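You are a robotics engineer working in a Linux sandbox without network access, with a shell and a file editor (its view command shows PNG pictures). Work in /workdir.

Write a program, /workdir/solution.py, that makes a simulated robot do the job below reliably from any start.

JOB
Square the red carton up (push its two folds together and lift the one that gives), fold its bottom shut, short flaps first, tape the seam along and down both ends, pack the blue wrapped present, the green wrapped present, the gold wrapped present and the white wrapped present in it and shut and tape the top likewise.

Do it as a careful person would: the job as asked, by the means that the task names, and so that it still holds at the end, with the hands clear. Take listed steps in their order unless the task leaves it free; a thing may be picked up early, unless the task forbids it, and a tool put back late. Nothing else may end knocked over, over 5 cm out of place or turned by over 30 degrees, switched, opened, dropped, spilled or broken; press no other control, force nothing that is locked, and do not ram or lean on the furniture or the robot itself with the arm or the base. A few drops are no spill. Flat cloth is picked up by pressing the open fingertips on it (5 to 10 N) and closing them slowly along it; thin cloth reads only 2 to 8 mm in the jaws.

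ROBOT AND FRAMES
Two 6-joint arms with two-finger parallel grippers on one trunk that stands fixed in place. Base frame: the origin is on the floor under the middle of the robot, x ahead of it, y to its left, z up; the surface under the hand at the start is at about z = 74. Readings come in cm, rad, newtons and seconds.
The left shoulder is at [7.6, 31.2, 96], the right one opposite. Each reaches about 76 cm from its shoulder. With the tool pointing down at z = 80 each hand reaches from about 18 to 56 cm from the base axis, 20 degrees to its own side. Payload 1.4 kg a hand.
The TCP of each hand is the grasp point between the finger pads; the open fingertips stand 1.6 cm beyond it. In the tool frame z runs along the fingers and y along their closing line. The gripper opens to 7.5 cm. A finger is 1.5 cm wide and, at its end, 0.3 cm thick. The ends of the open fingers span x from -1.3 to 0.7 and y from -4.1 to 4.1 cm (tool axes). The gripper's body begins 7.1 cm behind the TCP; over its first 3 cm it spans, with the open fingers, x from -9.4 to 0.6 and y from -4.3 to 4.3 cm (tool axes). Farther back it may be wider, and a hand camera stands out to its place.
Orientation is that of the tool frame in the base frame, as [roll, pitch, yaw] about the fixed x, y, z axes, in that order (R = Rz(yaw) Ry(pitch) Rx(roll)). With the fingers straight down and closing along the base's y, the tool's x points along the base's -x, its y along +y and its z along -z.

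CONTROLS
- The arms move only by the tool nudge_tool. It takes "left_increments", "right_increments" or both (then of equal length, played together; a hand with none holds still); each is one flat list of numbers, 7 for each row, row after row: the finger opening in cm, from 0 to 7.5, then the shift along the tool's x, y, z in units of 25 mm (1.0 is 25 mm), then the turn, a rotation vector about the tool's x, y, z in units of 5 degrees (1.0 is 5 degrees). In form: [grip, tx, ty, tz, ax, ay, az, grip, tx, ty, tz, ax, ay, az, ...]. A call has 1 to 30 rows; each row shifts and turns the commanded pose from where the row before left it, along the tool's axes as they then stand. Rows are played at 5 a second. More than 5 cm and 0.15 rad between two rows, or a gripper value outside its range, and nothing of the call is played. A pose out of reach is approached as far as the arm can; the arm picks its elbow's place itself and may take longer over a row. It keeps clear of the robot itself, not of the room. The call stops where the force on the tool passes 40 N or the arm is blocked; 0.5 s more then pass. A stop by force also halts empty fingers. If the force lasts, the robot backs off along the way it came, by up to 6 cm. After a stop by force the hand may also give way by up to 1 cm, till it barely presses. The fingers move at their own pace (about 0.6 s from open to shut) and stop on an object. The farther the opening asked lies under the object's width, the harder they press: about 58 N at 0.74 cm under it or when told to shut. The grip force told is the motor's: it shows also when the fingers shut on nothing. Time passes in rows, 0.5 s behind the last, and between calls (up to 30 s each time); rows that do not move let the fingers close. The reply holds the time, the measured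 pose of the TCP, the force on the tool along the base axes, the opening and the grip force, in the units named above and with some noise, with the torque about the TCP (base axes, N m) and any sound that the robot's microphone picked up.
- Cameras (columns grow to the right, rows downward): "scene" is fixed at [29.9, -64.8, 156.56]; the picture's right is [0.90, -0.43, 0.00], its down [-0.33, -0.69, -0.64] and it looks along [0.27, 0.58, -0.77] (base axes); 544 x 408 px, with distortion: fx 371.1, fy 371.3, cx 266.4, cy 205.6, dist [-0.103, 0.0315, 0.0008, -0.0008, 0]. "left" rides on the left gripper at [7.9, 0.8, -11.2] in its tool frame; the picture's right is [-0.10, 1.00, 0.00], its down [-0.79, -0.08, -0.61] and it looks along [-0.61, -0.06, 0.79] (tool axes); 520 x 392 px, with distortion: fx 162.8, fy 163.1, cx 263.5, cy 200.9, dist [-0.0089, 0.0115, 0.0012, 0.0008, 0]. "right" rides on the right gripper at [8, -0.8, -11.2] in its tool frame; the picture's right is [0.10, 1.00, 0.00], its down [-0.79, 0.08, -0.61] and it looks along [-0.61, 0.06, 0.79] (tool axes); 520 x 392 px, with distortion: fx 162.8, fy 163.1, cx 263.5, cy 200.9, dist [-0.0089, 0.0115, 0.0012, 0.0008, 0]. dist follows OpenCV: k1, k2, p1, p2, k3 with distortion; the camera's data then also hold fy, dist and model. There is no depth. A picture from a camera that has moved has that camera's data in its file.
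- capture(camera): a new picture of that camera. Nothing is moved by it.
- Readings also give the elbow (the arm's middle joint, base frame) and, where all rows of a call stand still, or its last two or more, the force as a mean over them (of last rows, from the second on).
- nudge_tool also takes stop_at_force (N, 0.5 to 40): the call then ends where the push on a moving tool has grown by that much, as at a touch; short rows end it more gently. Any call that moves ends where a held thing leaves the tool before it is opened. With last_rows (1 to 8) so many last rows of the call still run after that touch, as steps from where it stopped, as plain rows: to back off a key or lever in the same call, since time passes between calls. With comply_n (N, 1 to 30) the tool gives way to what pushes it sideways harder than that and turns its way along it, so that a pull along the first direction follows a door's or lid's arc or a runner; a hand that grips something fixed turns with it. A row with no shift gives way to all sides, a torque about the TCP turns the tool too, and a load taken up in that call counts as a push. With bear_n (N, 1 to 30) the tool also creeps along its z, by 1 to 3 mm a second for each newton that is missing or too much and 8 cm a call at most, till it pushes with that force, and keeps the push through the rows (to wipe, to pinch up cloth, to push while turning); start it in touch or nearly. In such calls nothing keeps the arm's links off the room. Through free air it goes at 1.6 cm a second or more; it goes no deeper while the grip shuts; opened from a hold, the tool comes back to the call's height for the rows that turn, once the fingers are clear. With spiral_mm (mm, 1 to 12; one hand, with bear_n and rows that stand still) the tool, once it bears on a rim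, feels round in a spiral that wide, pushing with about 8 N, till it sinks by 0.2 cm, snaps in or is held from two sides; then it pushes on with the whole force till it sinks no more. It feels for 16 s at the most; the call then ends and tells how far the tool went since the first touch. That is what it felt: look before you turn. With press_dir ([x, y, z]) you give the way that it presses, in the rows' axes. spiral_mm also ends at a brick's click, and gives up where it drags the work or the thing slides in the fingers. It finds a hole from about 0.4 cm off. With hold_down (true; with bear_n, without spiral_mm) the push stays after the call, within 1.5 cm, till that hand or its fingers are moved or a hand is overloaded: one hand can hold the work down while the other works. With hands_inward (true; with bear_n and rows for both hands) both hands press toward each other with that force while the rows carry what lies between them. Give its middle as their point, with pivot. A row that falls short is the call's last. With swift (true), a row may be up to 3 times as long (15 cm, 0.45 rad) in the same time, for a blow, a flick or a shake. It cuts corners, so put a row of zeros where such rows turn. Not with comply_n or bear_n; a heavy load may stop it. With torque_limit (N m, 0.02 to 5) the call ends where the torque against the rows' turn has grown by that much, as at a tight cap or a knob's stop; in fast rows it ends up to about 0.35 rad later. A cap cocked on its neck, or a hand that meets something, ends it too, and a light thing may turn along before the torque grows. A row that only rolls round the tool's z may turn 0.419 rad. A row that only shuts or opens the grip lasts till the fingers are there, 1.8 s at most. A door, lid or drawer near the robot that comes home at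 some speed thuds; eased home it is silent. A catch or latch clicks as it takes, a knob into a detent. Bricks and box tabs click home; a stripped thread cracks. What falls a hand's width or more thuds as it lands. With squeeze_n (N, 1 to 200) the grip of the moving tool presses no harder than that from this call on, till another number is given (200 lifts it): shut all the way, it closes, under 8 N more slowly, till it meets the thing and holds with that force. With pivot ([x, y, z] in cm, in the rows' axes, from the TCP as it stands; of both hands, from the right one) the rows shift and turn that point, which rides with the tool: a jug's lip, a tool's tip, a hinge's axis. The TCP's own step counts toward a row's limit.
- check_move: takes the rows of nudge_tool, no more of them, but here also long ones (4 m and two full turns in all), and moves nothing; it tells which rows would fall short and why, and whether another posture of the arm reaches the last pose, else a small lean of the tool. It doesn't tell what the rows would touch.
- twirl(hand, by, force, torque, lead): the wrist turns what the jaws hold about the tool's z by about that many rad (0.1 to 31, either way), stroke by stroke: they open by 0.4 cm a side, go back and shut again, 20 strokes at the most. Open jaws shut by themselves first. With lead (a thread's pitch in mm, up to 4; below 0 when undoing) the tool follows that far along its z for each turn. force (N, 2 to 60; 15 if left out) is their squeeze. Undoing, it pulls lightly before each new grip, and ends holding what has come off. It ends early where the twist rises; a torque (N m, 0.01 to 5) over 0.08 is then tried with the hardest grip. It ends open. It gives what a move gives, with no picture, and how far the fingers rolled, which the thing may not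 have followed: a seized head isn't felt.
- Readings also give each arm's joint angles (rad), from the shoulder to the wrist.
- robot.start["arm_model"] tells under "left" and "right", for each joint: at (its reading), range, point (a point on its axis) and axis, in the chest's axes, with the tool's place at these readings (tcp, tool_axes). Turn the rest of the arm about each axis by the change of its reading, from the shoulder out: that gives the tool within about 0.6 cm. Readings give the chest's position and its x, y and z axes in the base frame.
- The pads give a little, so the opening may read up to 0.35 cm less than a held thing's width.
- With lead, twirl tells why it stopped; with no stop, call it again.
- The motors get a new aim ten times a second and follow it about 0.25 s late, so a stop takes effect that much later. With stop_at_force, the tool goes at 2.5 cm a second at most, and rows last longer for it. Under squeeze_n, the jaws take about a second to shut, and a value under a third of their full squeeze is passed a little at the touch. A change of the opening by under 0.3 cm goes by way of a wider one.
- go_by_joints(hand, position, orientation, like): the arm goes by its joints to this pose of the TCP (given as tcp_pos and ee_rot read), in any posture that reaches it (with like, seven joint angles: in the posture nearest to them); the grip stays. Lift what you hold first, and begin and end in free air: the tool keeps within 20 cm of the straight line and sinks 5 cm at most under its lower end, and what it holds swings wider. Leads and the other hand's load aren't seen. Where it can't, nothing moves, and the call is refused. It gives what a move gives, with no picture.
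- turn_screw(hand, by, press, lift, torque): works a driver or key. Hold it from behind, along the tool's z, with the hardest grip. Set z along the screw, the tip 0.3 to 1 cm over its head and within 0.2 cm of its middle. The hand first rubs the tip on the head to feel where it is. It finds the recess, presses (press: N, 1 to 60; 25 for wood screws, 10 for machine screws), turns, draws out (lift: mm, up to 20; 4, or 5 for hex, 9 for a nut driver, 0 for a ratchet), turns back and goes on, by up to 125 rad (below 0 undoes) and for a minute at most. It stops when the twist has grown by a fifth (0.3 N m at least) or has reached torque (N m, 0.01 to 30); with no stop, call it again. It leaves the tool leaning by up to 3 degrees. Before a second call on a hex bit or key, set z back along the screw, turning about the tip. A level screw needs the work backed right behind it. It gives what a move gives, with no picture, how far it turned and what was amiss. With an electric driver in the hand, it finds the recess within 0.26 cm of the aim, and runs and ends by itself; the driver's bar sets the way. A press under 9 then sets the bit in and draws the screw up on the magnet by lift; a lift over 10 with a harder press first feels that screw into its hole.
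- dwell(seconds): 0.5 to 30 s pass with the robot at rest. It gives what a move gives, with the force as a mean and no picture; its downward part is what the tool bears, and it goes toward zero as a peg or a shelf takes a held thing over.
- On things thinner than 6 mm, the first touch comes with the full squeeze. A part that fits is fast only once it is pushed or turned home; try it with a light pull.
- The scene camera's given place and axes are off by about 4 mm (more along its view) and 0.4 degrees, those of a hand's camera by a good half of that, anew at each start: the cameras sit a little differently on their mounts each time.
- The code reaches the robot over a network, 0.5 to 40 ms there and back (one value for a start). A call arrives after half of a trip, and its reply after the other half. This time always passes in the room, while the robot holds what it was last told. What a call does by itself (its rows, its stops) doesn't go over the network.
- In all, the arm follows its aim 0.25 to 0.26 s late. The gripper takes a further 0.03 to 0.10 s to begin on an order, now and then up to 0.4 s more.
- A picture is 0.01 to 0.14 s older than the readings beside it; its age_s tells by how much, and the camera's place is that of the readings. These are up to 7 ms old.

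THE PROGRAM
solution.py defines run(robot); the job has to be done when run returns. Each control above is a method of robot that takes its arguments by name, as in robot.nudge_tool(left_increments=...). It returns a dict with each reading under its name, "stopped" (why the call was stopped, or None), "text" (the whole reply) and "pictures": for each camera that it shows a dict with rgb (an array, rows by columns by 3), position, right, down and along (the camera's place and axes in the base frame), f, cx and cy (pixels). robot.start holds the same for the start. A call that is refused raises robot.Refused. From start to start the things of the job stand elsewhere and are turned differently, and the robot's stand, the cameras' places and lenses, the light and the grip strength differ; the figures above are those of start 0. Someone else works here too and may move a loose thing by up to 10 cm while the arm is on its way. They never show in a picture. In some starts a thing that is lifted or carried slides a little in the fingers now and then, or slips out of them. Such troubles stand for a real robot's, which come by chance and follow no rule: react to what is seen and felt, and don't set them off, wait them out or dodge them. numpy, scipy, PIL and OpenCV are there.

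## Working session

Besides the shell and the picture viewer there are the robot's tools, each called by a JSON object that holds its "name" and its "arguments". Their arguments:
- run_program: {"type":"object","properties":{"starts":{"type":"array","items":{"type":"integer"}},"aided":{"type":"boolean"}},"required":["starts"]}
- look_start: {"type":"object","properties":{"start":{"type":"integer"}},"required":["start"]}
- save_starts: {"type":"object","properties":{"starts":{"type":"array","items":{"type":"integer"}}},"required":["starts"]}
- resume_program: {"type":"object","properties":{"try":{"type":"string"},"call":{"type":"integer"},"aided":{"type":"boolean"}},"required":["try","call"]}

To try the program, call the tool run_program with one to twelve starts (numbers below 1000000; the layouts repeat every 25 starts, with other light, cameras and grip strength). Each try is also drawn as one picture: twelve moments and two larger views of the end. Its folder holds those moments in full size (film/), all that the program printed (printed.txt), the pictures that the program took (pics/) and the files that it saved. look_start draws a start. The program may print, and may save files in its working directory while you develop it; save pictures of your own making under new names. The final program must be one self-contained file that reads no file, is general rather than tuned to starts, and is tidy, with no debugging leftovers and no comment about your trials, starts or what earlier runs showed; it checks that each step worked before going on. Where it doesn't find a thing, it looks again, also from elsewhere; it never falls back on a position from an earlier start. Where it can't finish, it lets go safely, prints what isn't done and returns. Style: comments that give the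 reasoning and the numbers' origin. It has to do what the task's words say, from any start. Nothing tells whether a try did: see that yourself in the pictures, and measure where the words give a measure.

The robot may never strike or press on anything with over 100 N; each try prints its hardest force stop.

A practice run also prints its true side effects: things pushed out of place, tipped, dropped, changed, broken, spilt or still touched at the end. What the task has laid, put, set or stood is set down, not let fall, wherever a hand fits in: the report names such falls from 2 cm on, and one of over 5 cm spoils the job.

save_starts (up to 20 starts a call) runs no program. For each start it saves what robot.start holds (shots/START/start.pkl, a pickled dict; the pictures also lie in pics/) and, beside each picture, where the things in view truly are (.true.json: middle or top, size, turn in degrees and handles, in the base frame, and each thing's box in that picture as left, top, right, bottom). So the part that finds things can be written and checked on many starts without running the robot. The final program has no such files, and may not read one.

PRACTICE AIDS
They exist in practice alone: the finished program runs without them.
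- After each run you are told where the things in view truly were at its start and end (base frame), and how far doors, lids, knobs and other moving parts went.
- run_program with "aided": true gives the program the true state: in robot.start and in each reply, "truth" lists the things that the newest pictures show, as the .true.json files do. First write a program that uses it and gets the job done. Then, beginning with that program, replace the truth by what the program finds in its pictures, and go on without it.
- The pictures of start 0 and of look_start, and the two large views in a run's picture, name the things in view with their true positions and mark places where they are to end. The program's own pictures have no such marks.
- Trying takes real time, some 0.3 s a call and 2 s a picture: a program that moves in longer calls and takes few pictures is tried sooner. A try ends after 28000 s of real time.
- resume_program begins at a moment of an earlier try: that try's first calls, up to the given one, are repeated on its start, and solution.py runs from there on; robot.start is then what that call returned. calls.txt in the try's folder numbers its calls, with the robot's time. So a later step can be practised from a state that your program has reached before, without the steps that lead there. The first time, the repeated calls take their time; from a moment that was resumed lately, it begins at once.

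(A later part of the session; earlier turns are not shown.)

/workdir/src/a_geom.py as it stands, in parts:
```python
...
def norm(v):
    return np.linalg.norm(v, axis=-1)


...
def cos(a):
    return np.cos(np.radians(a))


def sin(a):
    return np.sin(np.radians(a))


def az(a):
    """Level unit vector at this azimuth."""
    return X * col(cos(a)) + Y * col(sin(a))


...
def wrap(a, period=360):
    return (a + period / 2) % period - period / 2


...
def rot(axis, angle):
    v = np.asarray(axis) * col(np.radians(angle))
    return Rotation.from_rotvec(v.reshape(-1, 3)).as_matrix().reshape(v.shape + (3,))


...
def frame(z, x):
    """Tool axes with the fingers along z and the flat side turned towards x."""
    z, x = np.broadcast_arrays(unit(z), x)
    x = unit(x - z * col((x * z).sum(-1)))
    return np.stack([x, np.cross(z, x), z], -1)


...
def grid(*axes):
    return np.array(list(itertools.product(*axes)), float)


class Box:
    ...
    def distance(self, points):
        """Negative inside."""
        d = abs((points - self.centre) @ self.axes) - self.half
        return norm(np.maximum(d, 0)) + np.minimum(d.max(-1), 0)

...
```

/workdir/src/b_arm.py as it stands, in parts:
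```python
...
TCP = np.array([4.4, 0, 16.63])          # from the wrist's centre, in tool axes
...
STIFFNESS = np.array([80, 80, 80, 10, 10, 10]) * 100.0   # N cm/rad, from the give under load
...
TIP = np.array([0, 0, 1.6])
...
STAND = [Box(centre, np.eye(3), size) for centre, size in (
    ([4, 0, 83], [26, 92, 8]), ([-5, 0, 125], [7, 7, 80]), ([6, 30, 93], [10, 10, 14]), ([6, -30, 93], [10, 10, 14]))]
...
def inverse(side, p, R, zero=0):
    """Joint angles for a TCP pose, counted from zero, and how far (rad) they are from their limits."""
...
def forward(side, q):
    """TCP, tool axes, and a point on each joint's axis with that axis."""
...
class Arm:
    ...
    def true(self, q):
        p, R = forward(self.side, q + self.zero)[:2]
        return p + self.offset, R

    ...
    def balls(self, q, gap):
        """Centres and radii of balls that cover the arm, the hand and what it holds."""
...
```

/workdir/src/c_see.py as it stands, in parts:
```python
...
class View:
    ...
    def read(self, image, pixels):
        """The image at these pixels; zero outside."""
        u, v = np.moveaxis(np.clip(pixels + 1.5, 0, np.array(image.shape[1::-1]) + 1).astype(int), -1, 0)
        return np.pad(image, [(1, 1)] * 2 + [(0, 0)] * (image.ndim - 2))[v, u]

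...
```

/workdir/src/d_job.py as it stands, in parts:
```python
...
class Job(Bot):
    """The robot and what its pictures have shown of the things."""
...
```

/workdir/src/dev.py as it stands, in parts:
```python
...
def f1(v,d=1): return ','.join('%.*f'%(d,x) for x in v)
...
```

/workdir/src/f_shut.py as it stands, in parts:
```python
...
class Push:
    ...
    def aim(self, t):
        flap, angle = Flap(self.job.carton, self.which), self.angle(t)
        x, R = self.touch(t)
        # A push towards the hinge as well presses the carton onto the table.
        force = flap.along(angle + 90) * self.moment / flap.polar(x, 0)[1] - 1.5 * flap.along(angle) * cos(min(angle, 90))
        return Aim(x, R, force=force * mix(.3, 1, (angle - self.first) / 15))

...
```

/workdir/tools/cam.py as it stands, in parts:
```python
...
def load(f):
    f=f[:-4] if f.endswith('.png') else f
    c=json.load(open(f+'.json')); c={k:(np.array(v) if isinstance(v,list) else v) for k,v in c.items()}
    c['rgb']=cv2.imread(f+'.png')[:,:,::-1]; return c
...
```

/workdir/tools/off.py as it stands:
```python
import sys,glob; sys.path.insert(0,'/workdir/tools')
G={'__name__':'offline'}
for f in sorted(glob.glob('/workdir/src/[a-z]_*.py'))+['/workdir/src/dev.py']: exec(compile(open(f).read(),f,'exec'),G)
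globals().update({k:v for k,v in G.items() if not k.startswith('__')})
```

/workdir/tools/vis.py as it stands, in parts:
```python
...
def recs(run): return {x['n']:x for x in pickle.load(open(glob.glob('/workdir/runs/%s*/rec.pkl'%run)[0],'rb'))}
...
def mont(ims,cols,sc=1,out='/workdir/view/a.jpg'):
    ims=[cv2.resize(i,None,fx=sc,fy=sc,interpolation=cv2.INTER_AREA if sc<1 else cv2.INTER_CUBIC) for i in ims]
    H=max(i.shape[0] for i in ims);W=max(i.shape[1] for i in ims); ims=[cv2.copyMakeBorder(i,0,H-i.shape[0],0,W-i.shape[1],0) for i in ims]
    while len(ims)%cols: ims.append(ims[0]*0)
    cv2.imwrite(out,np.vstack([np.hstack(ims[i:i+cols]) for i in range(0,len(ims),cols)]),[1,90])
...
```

View /workdir/view/a.jpg

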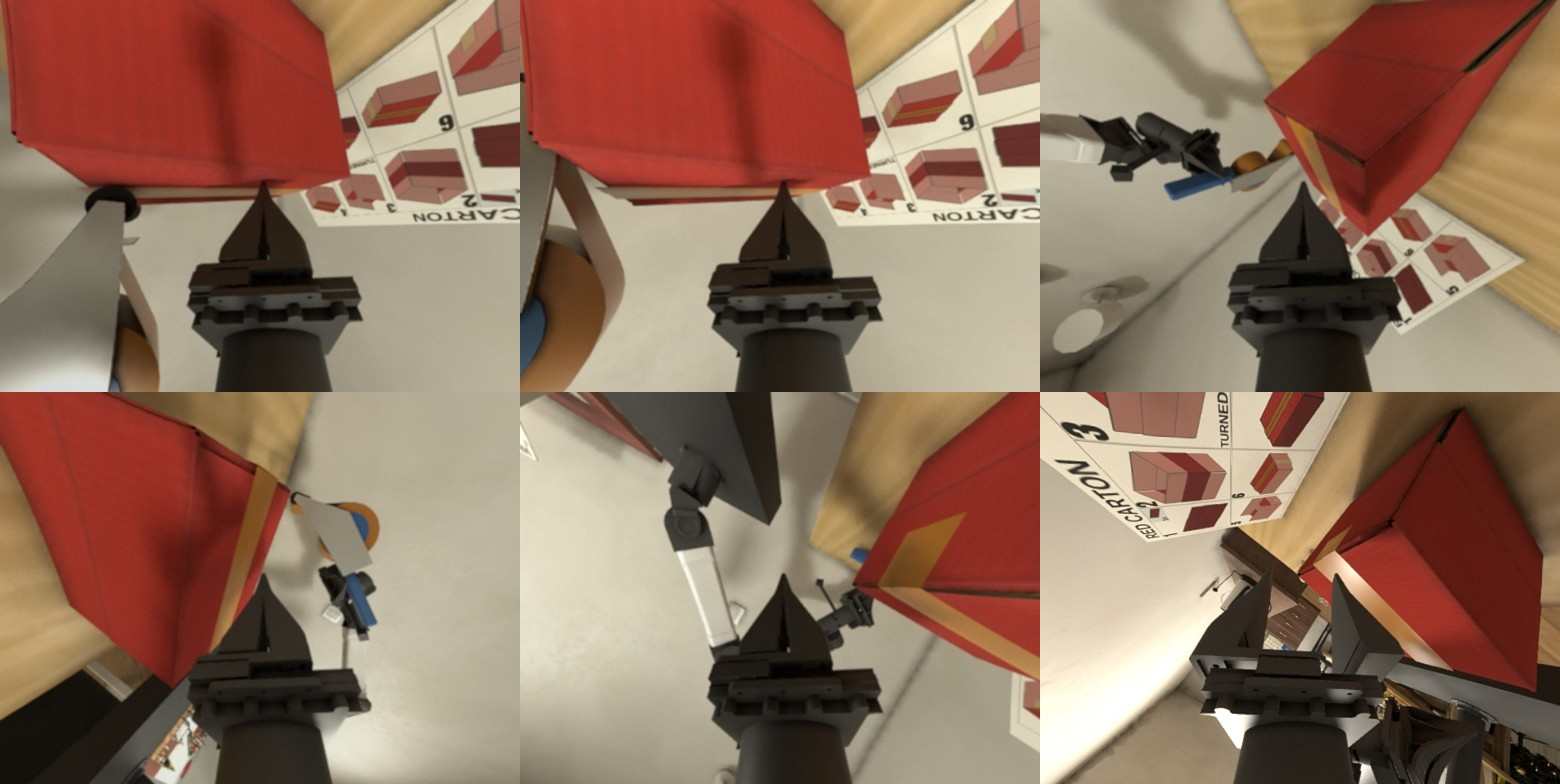

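```bash
cd /workdir; cut -c1-75 runs/035_start21/log.txt | head -50; for r in 037 038 039; do echo "## $r"; cut -c1-62 runs/${r}_start21/log.txt | grep -vE '^-?[0-9]+,' | head -32 | tail -27; done; cat runs/040_start21/printed.txt | tail -20 | cut -c1-250
```

```text
143 l 41.5,-18.6,96.4 e -0.1,-0.2,0.7 F 0,-0,-2 g7.5 B 48.8,-11.1,87.1/173/
144 l 41.4,-19.0,94.2 e -0.2,-0.6,0.1 F -0,1,-6 g7.5 B 48.8,-10.8,87.1/173/
145 l 41.3,-18.5,92.5 e -0.3,-0.0,-0.3 F 0,0,-12 g5.0 B 48.6,-11.0,87.1/172
146 l 41.1,-18.5,92.3 e -0.5,-0.1,-0.1 F 0,0,-16 g5.0 B 48.6,-11.0,87.1/172
149 ready B 48.6,-11.0,87.1/172/90 bb90 fb90 lb90 rb90
151 aim 13.0 -4.0 g72 at 12.8,0.2,-4.3 F -0.1,-0.6,0.7 B 48.6,-11.0,87.1/17
152 aim 12.0 -4.0 g72 at 12.8,0.1,-4.0 F -2.4,-0.9,0.9 B 48.6,-11.1,87.1/17
153 aim 12.8 -4.0 g72 at 12.6,0.2,-3.8 F -3.1,-0.1,-0.1 B 48.6,-11.1,87.1/1
154 aim 12.6 -4.0 g72 at 12.5,0.1,-4.0 F -3.2,-0.5,0.5 B 48.6,-11.1,87.1/17
155 aim 12.5 -2.5 g68 at 12.6,-0.0,-2.8 F -3.8,-0.9,1.2 B 48.5,-11.1,87.2/1
   !! 156 ['heard: rip']
156 aim 12.5 -1.0 g65 at 12.6,-0.1,-1.2 F -3.7,-0.8,1.0 B 48.5,-11.1,87.2/1
157 aim 12.5 -0.4 g62 at 12.7,-0.1,-0.8 F -3.2,-1.0,1.5 B 48.5,-11.1,87.2/1
158 aim 12.5 0.0 g62 at 12.7,-0.1,-0.7 F -3.5,-1.4,1.8 B 48.5,-11.1,87.2/17
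159 aim 12.5 0.4 g62 at 12.5,-0.0,0.2 F -2.8,-0.8,0.7 B 48.5,-11.1,87.1/172
160 aim 12.5 0.8 g62 at 12.0,0.1,0.6 F -2.1,-0.5,0.3 B 48.5,-11.1,87.1/172/
161 aim 12.5 1.2 g62 at 11.5,0.1,1.0 F -1.5,-0.0,-0.1 B 48.5,-11.1,87.1/172
162 aim 12.5 1.6 g62 at 10.4,0.2,1.2 F -0.2,0.4,-0.4 B 48.5,-11.1,87.1/172/
163 aim 10.4 1.2 g60 at 10.2,-0.1,1.1 F -0.5,-0.6,-2.6 B 48.5,-11.1,87.1/17
   !! 164 ['heard: rip']
164 aim 10.2 1.1 g60 at 10.0,-0.2,0.9 F -0.2,-0.3,-5.6 B 48.5,-11.1,87.1/17
   !! 165 ['heard: rip']
165 aim 9.0 0.9 g60 at 8.9,0.1,1.0 F -0.8,-0.4,-5.7 B 48.5,-11.1,87.1/172/9
   !! 166 ['heard: rip']
166 aim 7.5 1.0 g60 at 7.4,0.0,1.0 F -0.6,-0.3,-5.7 B 48.5,-11.1,87.1/172/9
167 aim 6.0 1.0 g60 at 6.0,-0.1,1.0 F -0.9,-0.4,-5.5 B 48.5,-11.1,87.1/172/
169 released B 48.5,-11.1,87.1/172/90 bb90 fb90 rb90
170 B 48.5,-11.1,87.1/172/90 bb90 fb90 rb90
## 037
186 aim -12.0 -0.7 g42 at -11.9,0.0,-0.8 F 2.5,-0.4,1.0 B 48.6
   !! 187 ['heard: rip']
187 aim -11.9 -0.7 g42 at -11.7,-0.1,-0.8 F 3.5,-0.3,1.0 B 48.
188 aim -11.7 -0.7 g42 at -10.6,-0.3,0.0 F 3.9,-0.3,0.8 B 49.3
   !! 189 ['heard: rip, snap']
189 aim -10.6 -0.7 g42 at -5.7,-2.0,3.3 F 0.7,0.5,-0.2 B 49.4,
190 aim -5.7 -1.5 g42 at -1.5,-0.8,1.3 F -0.4,-0.4,0.4 B 49.4,
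191 aim -1.5 -2.3 g42 at 2.8,-0.3,1.3 F 1.1,0.3,-0.9 B 49.4,-1
192 aim 2.8 -2.3 g37 at 6.9,-0.8,1.5 F 2.7,1.7,-1.3 B 49.4,-11
193 aim 6.9 -2.3 g32 at 10.7,-0.8,1.6 F 2.1,1.2,-1.0 B 49.4,-1
194 aim 10.7 -3.0 g32 at 14.2,-0.8,0.4 F 1.5,0.9,-1.0 B 49.4,-
195 aim 14.2 -3.7 g32 at 17.7,-1.0,-0.7 F 1.4,0.8,-0.8 B 49.4,
196 aim 17.7 -4.4 g32 at 21.3,-1.1,-1.4 F 0.1,0.1,-0.1 B 49.4,
197 aim 21.3 -5.1 g32 at 24.7,-1.1,-1.9 F 1.5,1.1,-1.0 B 49.4,
198 aim 24.7 -5.8 g32 at 28.2,-1.2,-2.7 F 0.7,0.5,-0.4 B 49.4,
200 aim 28.2 -5.8 g36 at 30.0,0.7,-3.1 F 2.3,1.0,-1.5 B 49.4,-
201 aim 30.0 -5.8 g42 at 31.5,1.0,-3.1 F 2.0,0.4,-1.2 B 49.4,-
202 aim 31.5 -5.8 g46 at 32.7,0.4,-3.3 F -1.1,-1.0,-1.8 B 49.4
TROUBLE the right hand cannot reach [ 68. -21. 103.]
## 038
190 aim -12.0 -1.7 g42 at -7.6,-0.3,3.8 F 3.0,1.2,-4.4 B 49.6,
191 aim -12.0 -1.7 g42 at -7.1,-0.4,4.5 F 3.5,1.4,-4.8 B 49.6,
192 aim -12.0 -1.7 g42 at -6.3,-0.5,5.5 F 3.3,0.9,-4.5 B 49.6,
193 aim -12.0 -2.2 g42 at -6.5,-0.2,4.6 F 3.6,1.2,-4.9 B 49.6,
194 aim -12.0 -2.7 g42 at -6.4,-0.0,4.1 F 2.4,0.5,-4.0 B 49.6,
195 aim -12.0 -3.2 g42 at -6.3,-0.0,3.6 F 2.1,0.3,-3.7 B 49.6,
196 aim -12.0 -3.7 g42 at -6.3,0.1,3.1 F 1.4,-0.2,-3.3 B 49.6,
197 aim -12.0 -4.2 g42 at -6.3,-0.1,2.5 F 1.1,-0.2,-3.4 B 49.6
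198 aim -12.0 -4.7 g42 at -6.2,0.1,2.3 F 1.5,0.0,-3.6 B 49.6,-
199 aim -12.0 -5.2 g42 at -6.2,0.0,1.7 F 1.4,-0.1,-3.6 B 49.6,
200 aim -12.0 -5.7 g42 at -6.0,0.0,1.3 F -0.3,-1.4,-2.7 B 49.6
201 aim -12.0 -6.2 g42 at -5.8,0.1,1.2 F -0.5,-1.4,-2.9 B 49.6
   !! 202 ['heard: snap']
202 aim -12.0 -6.7 g42 at -5.5,0.1,1.2 F -0.7,-1.5,-3.2 B 49.6
203 aim -12.0 -6.7 g46 at -6.2,1.5,1.2 F 0.2,0.0,-5.3 B 49.6,-
204 aim -12.0 -6.7 g50 at -6.1,1.1,1.1 F 1.6,0.6,-6.2 B 49.6,-
205 aim -12.0 -6.7 g54 at -5.8,0.7,1.1 F 2.7,2.0,-7.6 B 49.6,-
206 aim -12.0 -6.7 g58 at -5.6,0.6,1.1 F 3.2,2.9,-8.7 B 49.6,-
207 aim -12.0 -6.7 g62 at -5.4,0.6,1.1 F 3.4,3.5,-9.8 B 49.6,-
   !! 208 ['heard: rip']
208 aim -12.0 -6.7 g66 at -5.4,0.7,1.1 F 4.8,5.5,-11.9 B 49.6,
209 aim -8.4 -4.5 g66 at -5.9,0.8,1.1 F 4.6,6.9,-12.9 B 49.6,-
210 aim -9.4 5.0 g50 at -8.7,-0.5,8.3 F 5.1,5.1,-8.0 B 49.6,-1
212 B 49.6,-11.3,87.1/173/90 bb90 fb90 lb90 rb90
   !! 213 ['heard: snap']
pick left 0.30 [-60.  20.  18. -40. -45.]
pick right 0.14 [100.  40.  20. -40. -20.]
## 039
186 aim -12.0 -1.7 g42 at -12.0,-0.1,-1.7 F 3.9,2.2,-1.9 B 48.
   !! 187 ['stopped in row 1 (left hand): the arm was blocked 
187 12.5 49.6,-14.6,93.3 0.0,0.0,0.0 0.0 B 48.5,-11.1,87.1/172
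TROUBLE x
```

```bash
cd /workdir; python3 - <<'E'
import sys; sys.path.insert(0,'tools')
from vis import *
b=sorted(glob.glob('runs/040_start21/pics/*.png'))[-3:]
mont([cv2.imread(b[0])[60:260,300:500],cv2.imread(b[1])[100:300,220:420]],2,3.5)
R=recs('040'); x=R[max(R)]
for t in x.get('truth',[]):
    if 'flap' not in t['name'] and 'wall' not in t['name']: print(json.dumps(t)[:200])
E
```

```text
{"name": "wrapped present", "centre": [34.8, 13.7, 75.9], "size": [11.5, 5.2, 3.8], "yaw": 39.0, "tilt": 0, "foot_top_z": [74.0, 77.8]}
{"name": "red carton inside", "top": [47.5, -19.3, 91.6], "size": [20.8, 14.8], "yaw": 172.0}
{"name": "wrapped present", "centre": [40.6, 25.3, 76.0], "size": [8.5, 5.5, 4.0], "yaw": 15.0, "tilt": 0, "foot_top_z": [74.0, 78.0]}
{"name": "wrapped present", "centre": [54.7, 18.6, 76.0], "size": [7.5, 5.4, 4.0], "yaw": 50.0, "tilt": 0, "foot_top_z": [74.0, 78.0]}
{"name": "carton leaflet", "centre": [78.5, -18.0, 87.3], "size": [42.0, 19.3, 26.5], "yaw": -98.0, "tilt": 0, "foot_top_z": [74.0, 100.5]}
{"name": "blue tape gun", "centre": [54.8, -54.9, 76.9], "size": [30.7, 12.5, 5.8], "yaw": -5.0, "tilt": 0, "foot_top_z": [74.0, 79.8], "handles": [[45.4, -55.9, 76.9]]}
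```

View /workdir/view/a.jpg

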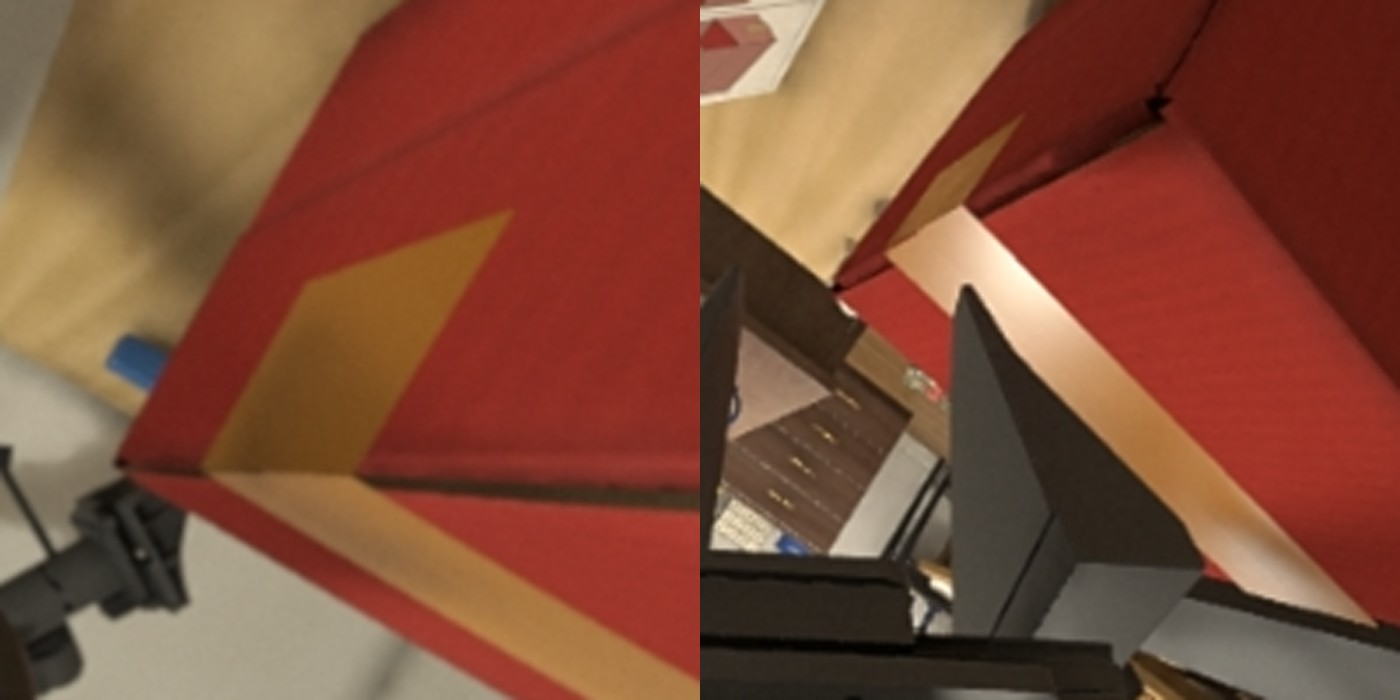

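```bash
cd /workdir; cat > tools/spots.py <<'E'
import sys; sys.path.insert(0,'/workdir/tools')
from vis import *
x=recs('050')[100]
class P: start=x
j=Job(P()); L,Rr=j.left,j.right
GUNB=np.array([(-4,0,0,2),(0,0,0,2),(4,0,0,2),(12.4,2.45,0,5.7),(19,-1.5,0,2),(23.4,-3.3,0,1.25)])
def gun(beta=30,uu=4,face=1):
    R=frame(-Z*cos(beta)+X*sin(beta),face*X); Gt=R.T; o=R.T@(-uu*X+.3*Z); return Gt,o+Gt@[23.4,-3.3,0],np.c_[o+GUNB[:,:3]@Gt.T,GUNB[:,3]]
def att(g,Gt): u=X*cos(g)-Z*sin(g); v=X*sin(g)+Z*cos(g); return np.column_stack([u,v,np.cross(u,v)])@Gt.T
def ev(arm,S,h,x,R,at=TIP,gap=0,held=None,F=None):
    arm.held=np.zeros((0,4)) if held is None else held
    T=rot(Z,S[:,2]); Rw=T@R; p=np.c_[S[:,:2],np.full(len(S),h)]+T@np.array(x,float)-Rw@at
    q,m=inverse(arm.side,p,Rw); c,r=arm.balls(q,gap); free=c[...,2]-74
    for b in STAND: free=np.minimum(free,b.distance(c))
    w=p-Rw@TCP-[6,30*arm.side,0]
    sc=np.minimum(np.minimum(m/.25,(free-r).min(-1)/2),(norm(w[:,:2])-14)/6)
    if F is not None:
        pp,RR,pts,ax=forward(arm.side,q); lag=np.degrees(abs(np.einsum('nji,ni->nj',np.cross(ax,(pp+RR@at)[:,None]-pts),T@np.array(F,float)))/STIFFNESS).max(-1)
        sc=np.minimum(sc,(10.5-lag)/2)
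    return sc,c,r,q
def pair(a,b): return ((norm(a[1][:,:,None]-b[1][:,None])-a[2][:,None]-b[2]).min((1,2))-2)/2
mn=lambda *a:np.min(a,0); mx=lambda a:np.max(a,0)
def families(S,h,beta=15):
    Gt,at,held=gun(beta); out={}
    T=[ev(Rr,S,h,(s,0,z),att(g,Gt),at,2,held) for s,z,g in ((14.5,-4.5,72),(12.5,0,62),(6,1.25,60),(-2,1.25,52),(-9,1.25,45),(-12.6,-1.5,42),(-12.6,-5.5,42),(-12.6,-5,56),(-15,-4.5,56))]
    out['G']=np.min([t[0] for t in T[:3]],0); out['g']=np.min([t[0] for t in T[3:]],0)
    o=[]
    for hd in (-40,-20,0):
        for d in (54,62,70):
            z=aim(hd,d); R=frame(z[:,2],np.cross(az(90+hd*.7),z[:,2])); a=ev(L,S,h,(-6,0,.3),R,gap=5,F=(0,0,-15)); o.append(mn(a[0],ev(L,S,h,(-6,0,7),aim(hd,d-7),gap=7.5)[0],pair(a,T[1])))
    out['r']=mx(o); o=[]
    for hd in (-60,-40,-20):
        for d in (54,62,70):
            a=ev(L,S,h,(-1,6,.3),aim(hd,d),F=(-2,0,-13)); o.append(mn(a[0],pair(a,T[4]),pair(a,T[5]),pair(a,T[7])))
    out['s']=mx(o)
    As=[[ev(Rr,S,h,x,aim(hd,d)) for x,d in (((13,1.5,10),28),((12.5,1.5,6.3),28),((5.7,1.5,0),56),((6.6,1.5,-3.5),68))] for hd in (70,85,100)]
    Bs=[[ev(L,S,h,x,aim(0,d),gap=7.5) for x,d in (((-13.7,0,6.3),d0),((-11.7,0,6.3),d0),((-5.7,0,0),d0+20),((-6.6,0,-3.5),55))] for d0 in (20,32)]
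    out['F']=mx([mn(*[a[0] for a in A]) for A in As]); out['N']=mx([mn(*[a[0] for a in B]) for B in Bs])
    out['p']=mx([mn(*[pair(a,b) for a,b in zip(A,B)],*[a[0] for a in A+B]) for A in As for B in Bs])+.01
    lock=ev(Rr,S,h,(0,-.8,-.7),aim(85,54),gap=7.5); o=[]
    for dip in (12,25):
        B=[ev(L,S,h,(-8.6-b,8.17-5.9*sin(a),5.9*cos(a)),rot(X,a)@aim(0,dip),gap=2) for a,b in ((0,6),(0,0),(70,0),(45,6))]
        o.append(mn(*[a[0] for a in B],lock[0],*[pair(lock,b) for b in B[:3]]))
    out['i']=mx(o)
    out['l']=mn(*[mx([mn(*[ev(a,S,h,(0,a.side*l,z),aim(-a.side*hd,d))[0] for l,z,d in ((10.5,6.6,25),(2.8,.5,38))]) for hd in (40,55,70,85)]) for a in (L,Rr)])
    return out
if __name__=='__main__':
  xs,ys=np.arange(36,55,3),np.arange(-24,13,4); beta=float(sys.argv[1]); yaws=(-75,-60,-45,-30,-15)
  for h in (92.15,84.4):
    print('h',h,'cols y',ys)
    rows={x:'' for x in xs}
    for yaw in yaws:
        S=grid(xs,ys,[yaw]); o=families(S,h,beta); K=[k for k in o if len(sys.argv)<3 or k in sys.argv[2]]; M=np.array([o[k] for k in K])
        for i,x in enumerate(xs):
            rows[x]+=' | '+' '.join('%s%s'%(K[M[:,k].argmin()],'-' if M[:,k].min()<0 else min(9,int(10*M[:,k].min()))) for k in range(i*len(ys),(i+1)*len(ys)))
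    print('     '+''.join('%-32d'%y for y in yaws))
    for x in xs: print(x,rows[x])
E
python3 tools/spots.py 15 Gg; python3 tools/spots.py 15
```

```text
h 92.15 cols y [-24 -20 -16 -12  -8  -4   0   4   8  12]
     -75                             -60                             -45                             -30                             -15                             
36  | G3 G4 G7 G8 g9 g7 g- g- g- g- | G1 G4 G7 G9 G9 g9 g9 g9 g- g- | g- g- g4 g4 g4 g4 g5 g8 g5 g1 | g- g- g- g3 g- g- g- g- g- g1 | g- g- g- g- g0 g7 g- g- g- g-
39  | G8 G9 G9 g9 g9 g8 g- g- g- g- | g6 G8 G9 G9 g9 g9 g9 g9 g- g- | g- g2 g8 G9 g9 g9 g9 g9 g9 g6 | g- g- g0 g6 g9 g9 g9 g9 g9 g9 | g- g- g- g- g1 g8 g9 g9 g9 g9
42  | G9 G9 g9 g9 g9 g8 g- g- g- g- | g9 G9 G9 G9 g9 g9 g9 g9 g- g- | g2 g6 g9 g9 G9 G9 g9 g9 g9 g9 | g- g- g2 g8 g9 g9 g9 g9 g9 g9 | g- g- g- g- g3 g9 g9 g9 g9 g9
45  | G9 G9 g9 g9 g9 g6 g- g- g- g- | g9 G9 G9 G9 g9 g9 g9 g9 g- g- | g5 g9 g9 g9 g9 G9 g9 g9 g9 g9 | g- g- g5 g9 g9 g9 g9 G9 G9 g9 | g- g- g- g- g4 g9 g9 g9 G9 G9
48  | G9 g9 g9 g9 g9 g3 g- g- g- g- | g9 g9 G9 g9 g9 g9 g9 g7 g- g- | g8 g9 g9 g9 g9 g9 g9 g9 g9 g9 | g- g1 g7 g9 g9 g9 g9 G9 G9 G9 | g- g- g- g0 g6 g9 g9 G9 G9 G8
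51  | g9 g9 g9 g9 g9 g0 g- g- g- g- | g9 g9 G9 g9 g9 g9 g9 g4 g- g- | g9 g9 g9 g9 g9 g9 g9 g9 g9 g9 | g- g4 g9 g9 g9 g9 G9 G9 G9 G9 | g- g- g- g3 g9 g9 G9 G9 G4 G-
54  | g9 g9 g9 g9 g9 g- g- g- g- g- | g9 g9 g9 g9 g9 g9 g9 g1 g- g- | g9 g9 g9 g9 G9 G9 g9 g9 g9 g7 | g3 g8 g9 g9 g9 G9 G9 G9 G9 G6 | G- G- G1 G3 G5 G4 G2 G- G- G-
h 84.4 cols y [-24 -20 -16 -12  -8  -4   0   4   8  12]
     -75                             -60                             -45                             -30                             -15                             
36  | G3 G4 G7 G8 g9 g- g- g- g- g- | G1 G4 G7 g9 g9 g9 g3 g- g- g- | g- g- g4 g4 g4 g4 g5 g- g- g- | g- g- g- g- g- g- g- g- g- g- | g- g- g- g- g- g- g- g- g- g-
39  | G8 G9 G9 g9 g9 g9 g3 g- g- g- | g6 G8 g9 g9 g9 g9 g7 g- g- g- | g- g2 g8 g9 g9 g9 g9 g- g- g- | g- g- g0 g6 g9 g9 g9 g9 g0 g- | g- g- g- g- g- g4 g4 g4 g4 g4
42  | G9 G9 g9 g9 g9 g9 g2 g- g- g- | g9 G9 g9 g9 g9 g9 g9 g- g- g- | g2 g6 g9 g9 g9 g9 g9 g7 g0 g- | g- g- g1 g7 g9 g9 g9 g9 g9 g- | g- g- g- g- g- g5 g9 g9 g9 g9
45  | G9 g9 g9 g9 g9 g9 g0 g- g- g- | g9 G9 g9 g9 g9 g9 g9 g7 g3 g- | g4 g9 g9 g9 g9 g9 g9 g9 g8 g- | g- g- g2 g7 g9 g9 g9 g9 g9 g1 | g- g- g- g- g- g6 g9 g9 g9 g9
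48  | g9 g9 g9 g9 g9 g9 g- g- g- g- | g9 g9 g9 g9 g9 g9 g9 g9 g1 g- | g5 g9 g9 g9 g9 g9 g9 g9 g9 g2 | g- g- g3 g8 g9 g9 g9 g9 g9 g9 | g- g- g- g- g0 g7 g9 g9 g9 g9
51  | g9 g9 g9 g9 g9 g9 g- g- g- g- | g9 g9 g9 g9 g9 g9 g9 g9 g- g- | g7 g9 g9 g9 g9 g9 g9 g9 g9 g9 | g- g- g5 g9 g9 g9 g9 g9 g9 g9 | g- g- g- g- g4 g9 g9 g9 G9 G9
54  | g9 g9 g9 g9 g9 g4 g- g- g- g- | g9 g9 g9 g9 g9 g9 g9 g9 g- g- | g9 g9 g9 g9 g9 g9 g9 g9 g9 g9 | g- g0 g7 g9 g9 g9 g9 g9 g9 G9 | g- g- g- g- g7 g9 G9 G9 G5 G-
h 92.15 cols y [-24 -20 -16 -12  -8  -4   0   4   8  12]
     -75                             -60                             -45                             -30                             -15                             
36  | s- s- s- s- s- s- s- s- s- g- | s- s- s- s- s- s- s- s- s- s- | g- l- l- l0 s3 s- s- s- s- s- | g- g- g- g3 g- g- g- i- s- s- | g- g- g- g- g0 i5 g- i- i- i-
39  | l- s- s- s- s- s- s- s- g- g- | s- s- s- s- s- s- s- s- s- s- | s- g2 l1 l3 s2 s- s- s- s- s- | g- g- g0 g6 r7 i5 i0 i- s- s- | g- g- g- g- g1 i7 i3 i- i- i-
42  | l- l- s- s- s- s- s- s- g- g- | s- s- s- s- s- s- s- s- s- s- | s- s- s- s- s- s- s- s- s- s- | g- g- g2 s6 s6 s6 i4 s0 s- s- | g- g- g- g- g3 s7 i5 i0 F- F-
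45  | l- l- l- l- l- l- l- l- l- g- | s- s- s- s- s- s- s- s- s- s- | s- s- s- s- s- s- s- s- s- s- | s- s- s1 s5 s5 s5 s5 F0 F- F- | g- g- g- g- g4 p6 F3 F- F- F-
48  | l- l- l- l- l- l- l- l- l- g- | l- s- s- s- s- s- s- s- s- s- | s- s- s- s- s- s- s- s- s- s- | s- s- s- s2 s3 s4 F- F- F- F- | N- g- g- p- p- p- F- F- F- F-
51  | l- l- l- l- l- l- l- l- l- l- | l- l- l- s- s- s- s- s- l- l- | s- s- s- s- s- s- s- s- s- s- | s- s- s- s- F1 F- F- F- F- F- | N- s- p- p- p- F- F- F- F- F-
54  | l- l- l- l- l- l- l- l- l- l- | l- l- l- l- l- l- l- l- l- l- | s- s- s- s- s- s- s- s- s- F- | s- s- s- s- F- F- F- F- F- F- | N- s- p- p- F- F- F- F- F- F-
h 84.4 cols y [-24 -20 -16 -12  -8  -4   0   4   8  12]
     -75                             -60                             -45                             -30                             -15                             
36  | s- s- s- s- s- s- s- s- s- g- | l- s- i- i- i- i- i- i- i- i- | g- i- l- l- i- i- i- i- i- i- | g- i- i- i- i- i- i- i- i- i- | g- g- i- i- i- i- i- i- i- i-
39  | s- s- s- s- s- s- s- s- s- g- | s- s- s- s- s- s- s- s- s- s- | i- i- i- i- i- i- i- i- i- i- | g- g- i- i- i- i- i- i- i- i- | g- g- g- g- i- i- i- i- i- i-
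42  | l- s- s- s- s- s- s- s- s- g- | s- s- s- s- s- s- s- s- s- s- | s- i0 i0 i0 i0 i- i- i- i- i- | g- g- i- i- i- i- i- i- i- i- | g- g- g- g- i- i- i- i- i- i-
45  | l- l- s- s- s- s- l- l- s- g- | s- s- s- s- s- s- s- s- s- s- | s- s- s1 i3 i2 i0 i- i- s- s- | g- g- g2 i3 i3 i3 i2 i- i- i- | g- g- g- g- i- i- i- i- i- F-
48  | l- l- l- l- l- s- l- l- l- g- | s- s- s- s- s- s- s- s- s- s- | s- s- s- s- s- s- s- s- s- s- | g- g- s1 s5 s6 s6 s5 F- F- F- | g- g- g- g- g0 i5 F1 F- F- F-
51  | l- l- l- l- l- l- l- l- l- l- | l- l- s- s- s- s- s- s- s- s- | s- s- s- s- s- s- s- s- s- s- | g- g- s0 s3 s3 F4 F- F- F- F- | N- g- g- g- p2 F- F- F- F- F-
54  | l- l- l- l- l- l- l- l- l- l- | l- l- l- l- s- s- s- s- s- l- | s- s- s- s- s- s- s- s- F- F- | s- s- s- s- F- F- F- F- F- F- | N- g- p- p- F- F- F- F- F- F-
```

```bash
cd /workdir; python3 - <<'E'
s=open('tools/spots.py').read()
s=s.replace("""    for hd in (-60,-40,-20):
        for d in (54,62,70):
            a=ev(L,S,h,(-1,6,.3),aim(hd,d),F=(-2,0,-13))""","""    for hd in (-90,-70,-50,-30):
        for d,ss in grid((46,54,62),(-5,0,5)):
            a=ev(L,S,h,(ss,6.5,.3),aim(hd,d),F=(-2,0,-13))""")
s=s.replace("for dip in (12,25):","for dip in (12,25,38):").replace("((0,6),(0,0),(70,0),(45,6))","((0,4),(0,0),(60,0),(40,4))")
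s=s.replace("xs,ys=np.arange(36,55,3),np.arange(-24,13,4)","xs,ys=np.arange(38,53,2),np.arange(-22,7,3)").replace("(-75,-60,-45,-30,-15)","(-50,-44,-38,-32,-26)")
open('tools/spots.py','w').write(s)
E
python3 tools/spots.py 15; python3 - <<'E'
import sys; sys.path.insert(0,'/workdir/tools')
from vis import *
for n in range(25):
    T={}
    for f in glob.glob('/workdir/shots/%d/pics/*.true.json'%n):
        d=json.load(open(f))
        for t in (d if isinstance(d,list) else d['things']):
            if 'flap' not in t['name'] and 'wall' not in t['name']: T[t['name']+str(t.get('size'))]=t
    P=[t for t in T.values() if 'present' in t['name']]; lf=[t for t in T.values() if 'leaf' in t['name']]; g=[t for t in T.values() if 'gun' in t['name']]
    print(n,'P',' '.join('%.0f,%.0f'%tuple(t['centre'][:2]) for t in sorted(P,key=lambda t:t['centre'][1])[:2]),'L',*['%.0f,%.0f/%.0f'%(*t['centre'][:2],wrap(t['yaw']+90,180)) for t in lf],'G',*['%.0f,%.0f/%.0f'%(*t['handles'][0][:2],t['yaw']) for t in g])
S=pickle.load(open('/workdir/view/surveys.pkl','rb'))
for k in (S if isinstance(S,dict) else range(len(S))):
    J=S[k][0]['job']; print(k,'front %.0f'%J['front'],{n[:2]:f1(p,0) for n,p in J['places'].items()})
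E
```

```text
h 92.15 cols y [-22 -19 -16 -13 -10  -7  -4  -1   2   5]
     -50                             -44                             -38                             -32                             -26                             
38  | s- l- l- s- s- s0 s- s- s- s- | g- l1 l0 l0 l4 s7 s0 s- s- s- | g- g- g3 l2 l2 l6 i8 s1 s- s- | g- g- g0 g4 l6 g5 g5 g5 N4 s- | g- g- g- g2 g6 g6 g4 g4 g4 N2
40  | s- s- s- s- s- s- s- s- s- s- | s- s3 l3 l3 s4 s1 s- s- s- s- | g- s0 g5 l6 l5 l8 s9 s1 s- s- | g- g- g3 g6 r8 r9 i9 i6 s4 s- | g- g- g- g2 g7 r8 r7 i5 i5 N4
42  | s- s- s- s- s- s- s- s- s- s- | s- s- s5 s3 s- s- s0 s- s- s- | s- s0 s2 s8 s8 s8 s7 s2 s- s- | g- g- g4 r7 r8 r9 r9 i9 s3 s- | g- g- g- g4 r8 r7 r8 i8 i5 i5
44  | s- s- s- s- s- s- s- s- s- s- | s- s- s- s- s- s- s- s- s- s- | s- s0 s3 s4 s7 s6 s1 s- s1 s- | s- s- s1 s7 s8 s9 s9 s9 s4 s- | g- g- g1 g5 r7 r7 r9 r9 F6 F0
46  | s- s- s- s- s- s- s- s- s- s- | s- s- s- s- s- s- s- s- s- s- | s- s- s- s5 s5 s0 s- s- s- s- | s- s- s- s1 s7 s9 s7 s7 s2 F- | g- s- s1 s5 r7 r8 r9 F6 F0 F-
48  | l- s- s- s- s- s- s- s- s- s- | s- s- s- s- s- s- s- s- s- s- | s- s- s- s0 s2 s- s- s- s- s- | s- s- s0 s2 s4 s6 F6 s1 F- F- | s- s- s- s1 s6 s8 F4 F- F- F-
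50  | l- l- s- s- s- s- s- s- s- s- | s- s- s- s- s- s- s- s- s- s- | s- s- s- s- s- s- s- s- s- F- | s- s- s- s- s4 F4 F0 F- F- F- | s- s- s- s- s0 F2 F- F- F- F-
52  | l- l- l- l- s- s- s- s- s- s- | l- s- s- s- s- s- s- s- s- F- | l- s- s- s- s- s- s- s- F- F- | s- s- s- s- s- F- F- F- F- F- | r- s- s- s- F- F- F- F- F- F-
h 84.4 cols y [-22 -19 -16 -13 -10  -7  -4  -1   2   5]
     -50                             -44                             -38                             -32                             -26                             
38  | l- l- l- l- l- l- l- l- s- s- | g- l1 l0 l- l- l1 l2 s1 s- g- | g- g- g3 l2 l2 l3 l5 i5 N3 N- | g- g- i- i- i- i- i- i- i- i- | g- g- g- i- i- i- i- i- i- i-
40  | s1 l0 l- l0 l1 l3 s3 s- s- s- | g1 l4 l3 l2 l3 l4 s5 s1 s- s- | g- g2 g5 l6 l5 l6 N7 i5 s2 s0 | g- g- g3 i5 i5 i5 i5 i5 i5 N2 | g- g- g- i0 i0 i0 i0 i0 i0 i0
42  | s- s- s1 l3 l4 s4 s3 s- s- s- | s1 s5 l6 l6 l6 l7 s5 s2 s0 s- | g- g4 g8 g9 g9 g9 g9 s5 s1 s0 | g- g- g3 g7 N7 N7 N7 N7 i5 s3 | g- g- g- g2 i5 i5 i5 i5 i5 i5
44  | s- s- s- s- s1 s3 s0 s- s- s- | s- s1 s7 s9 s9 s6 s5 s3 s0 s- | g- s1 s5 s9 s9 s9 s9 s5 s1 s1 | g- g- g3 g7 r9 N9 N9 N9 i7 s3 | g- g- g- g2 g6 N7 N7 N7 N7 i5
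46  | s- s- s- s0 s1 s2 s- s- s- s- | s- s- s1 s3 s5 s5 s4 s3 s- s- | s- s2 s3 s5 s9 s9 s9 s5 s2 s2 | g- g- g4 s8 s9 r9 s9 s9 s7 s3 | g- g- g- g3 g7 r8 r9 N9 F9 F2
48  | s- s- s- s- s- s- s- s- s- s- | s- s- s- s- s- s0 s2 s2 s- s- | s- s- s2 s6 s9 s9 s7 s5 s3 F0 | g- g- s0 s5 s9 s9 s9 s9 F4 F- | g- g- g- g4 r8 r9 r9 F8 F2 F-
50  | s- s- s- s- s- s- s- s- s- s- | s- s- s- s- s- s1 s1 s1 s- s- | s- s- s- s2 s4 s4 s5 s3 F0 F- | g- s- s1 s2 s4 s9 F8 F3 F- F- | g- g- g- s4 s7 s8 F6 F1 F- F-
52  | l- l- s- s- s- s- s- s- s- s- | s- s- s- s- s- s- s- s- s- F- | s- s- s- s- s- s- s- F- F- F- | s- s- s- s1 s5 F5 F1 F- F- F- | g- g- s- s- s3 F3 F- F- F- F-
0 P 60,10 50,22 L G
1 P 49,1 36,4 L G 50,-59/-5
2 P 37,-1 51,2 L G
3 P 59,-4 43,-3 L G
4 P 56,10 44,11 L G
5 P 52,-3 40,0 L G
6 P 49,4 36,5 L G
7 P 36,5 48,6 L G
8 P 32,-7 43,7 L G
9 P 58,17 36,19 L G 42,-35/-15
10 P 65,12 48,13 L G
11 P 64,2 49,6 L G
12 P 27,5 53,11 L G
13 P 42,3 63,7 L G
14 P 52,6 65,9 L G
15 P 61,8 42,9 L G
16 P 54,5 38,6 L G
17 P 67,-5 66,7 L G
18 P 46,0 59,1 L G
19 P 32,-6 54,-6 L G
20 P 36,-4 60,-1 L G
21 P 54,6 34,12 L G
22 P 35,5 44,18 L G
23 P 34,10 56,11 L 76,-12/-6 G
24 P 34,-1 50,1 L G
100 front 30 {'le': '79,-17,0', 'gu': '43,-54,12', 'bl': '50,22,6', 'gr': '35,23,139', 'go': '60,10,55', 'wh': '62,22,139'}
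101 front 25 {'le': '70,-17,-6', 'gu': '50,-58,-6', 'bl': '36,4,165', 'gr': '37,17,80', 'go': '54,12,150', 'wh': '49,1,115'}
102 front 25 {'le': '64,-16,-13', 'gu': '40,-62,16', 'bl': '37,-1,148', 'gr': '34,12,27', 'go': '51,1,26', 'wh': '43,13,90'}
103 front 29 {'le': '69,-35,9', 'gu': '52,-68,-0', 'bl': '44,-4,30', 'gr': '38,8,69', 'go': '59,-4,132', 'wh': '63,5,13'}
104 front 30 {'le': '72,-16,16', 'gu': '43,-53,15', 'bl': '45,10,91', 'go': '57,9,160', 'wh': '64,22,130', 'gr': '50,23,-18'}
105 front 29 {'le': '77,-35,-1', 'gu': '51,-67,-4', 'bl': '40,0,-1', 'gr': '41,8,-6', 'go': '52,-3,86', 'wh': '62,6,169'}
106 front 30 {'le': '79,-22,-0', 'gu': '43,-59,11', 'bl': '36,4,0', 'go': '49,4,51', 'wh': '50,16,161', 'gr': '63,19,111'}
107 front 20 {'le': '59,-19,-2', 'gu': '44,-57,-15', 'bl': '36,4,67', 'gr': '35,18,102', 'go': '48,6,95', 'wh': '52,15,18'}
108 front 25 {'le': '71,-15,-9', 'gu': '48,-63,22', 'bl': '32,-7,122', 'gr': '43,16,-2', 'go': '43,6,23', 'wh': '61,13,13'}
109 front 25 {'le': '73,-12,-2', 'gu': '42,-35,-14', 'bl': '36,19,4', 'gr': '34,29,82', 'go': '54,26,15', 'wh': '58,17,170'}
110 front 34 {'le': '83,-17,0', 'gu': '47,-54,11', 'bl': '48,13,-10', 'gr': '45,22,2', 'wh': '60,25,17', 'go': '65,12,130'}
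111 front 29 {'le': '75,-13,7', 'gu': '49,-55,6', 'gr': '36,5,113', 'wh': '57,16,16', 'bl': '49,5,152', 'go': '64,2,-135'}
```

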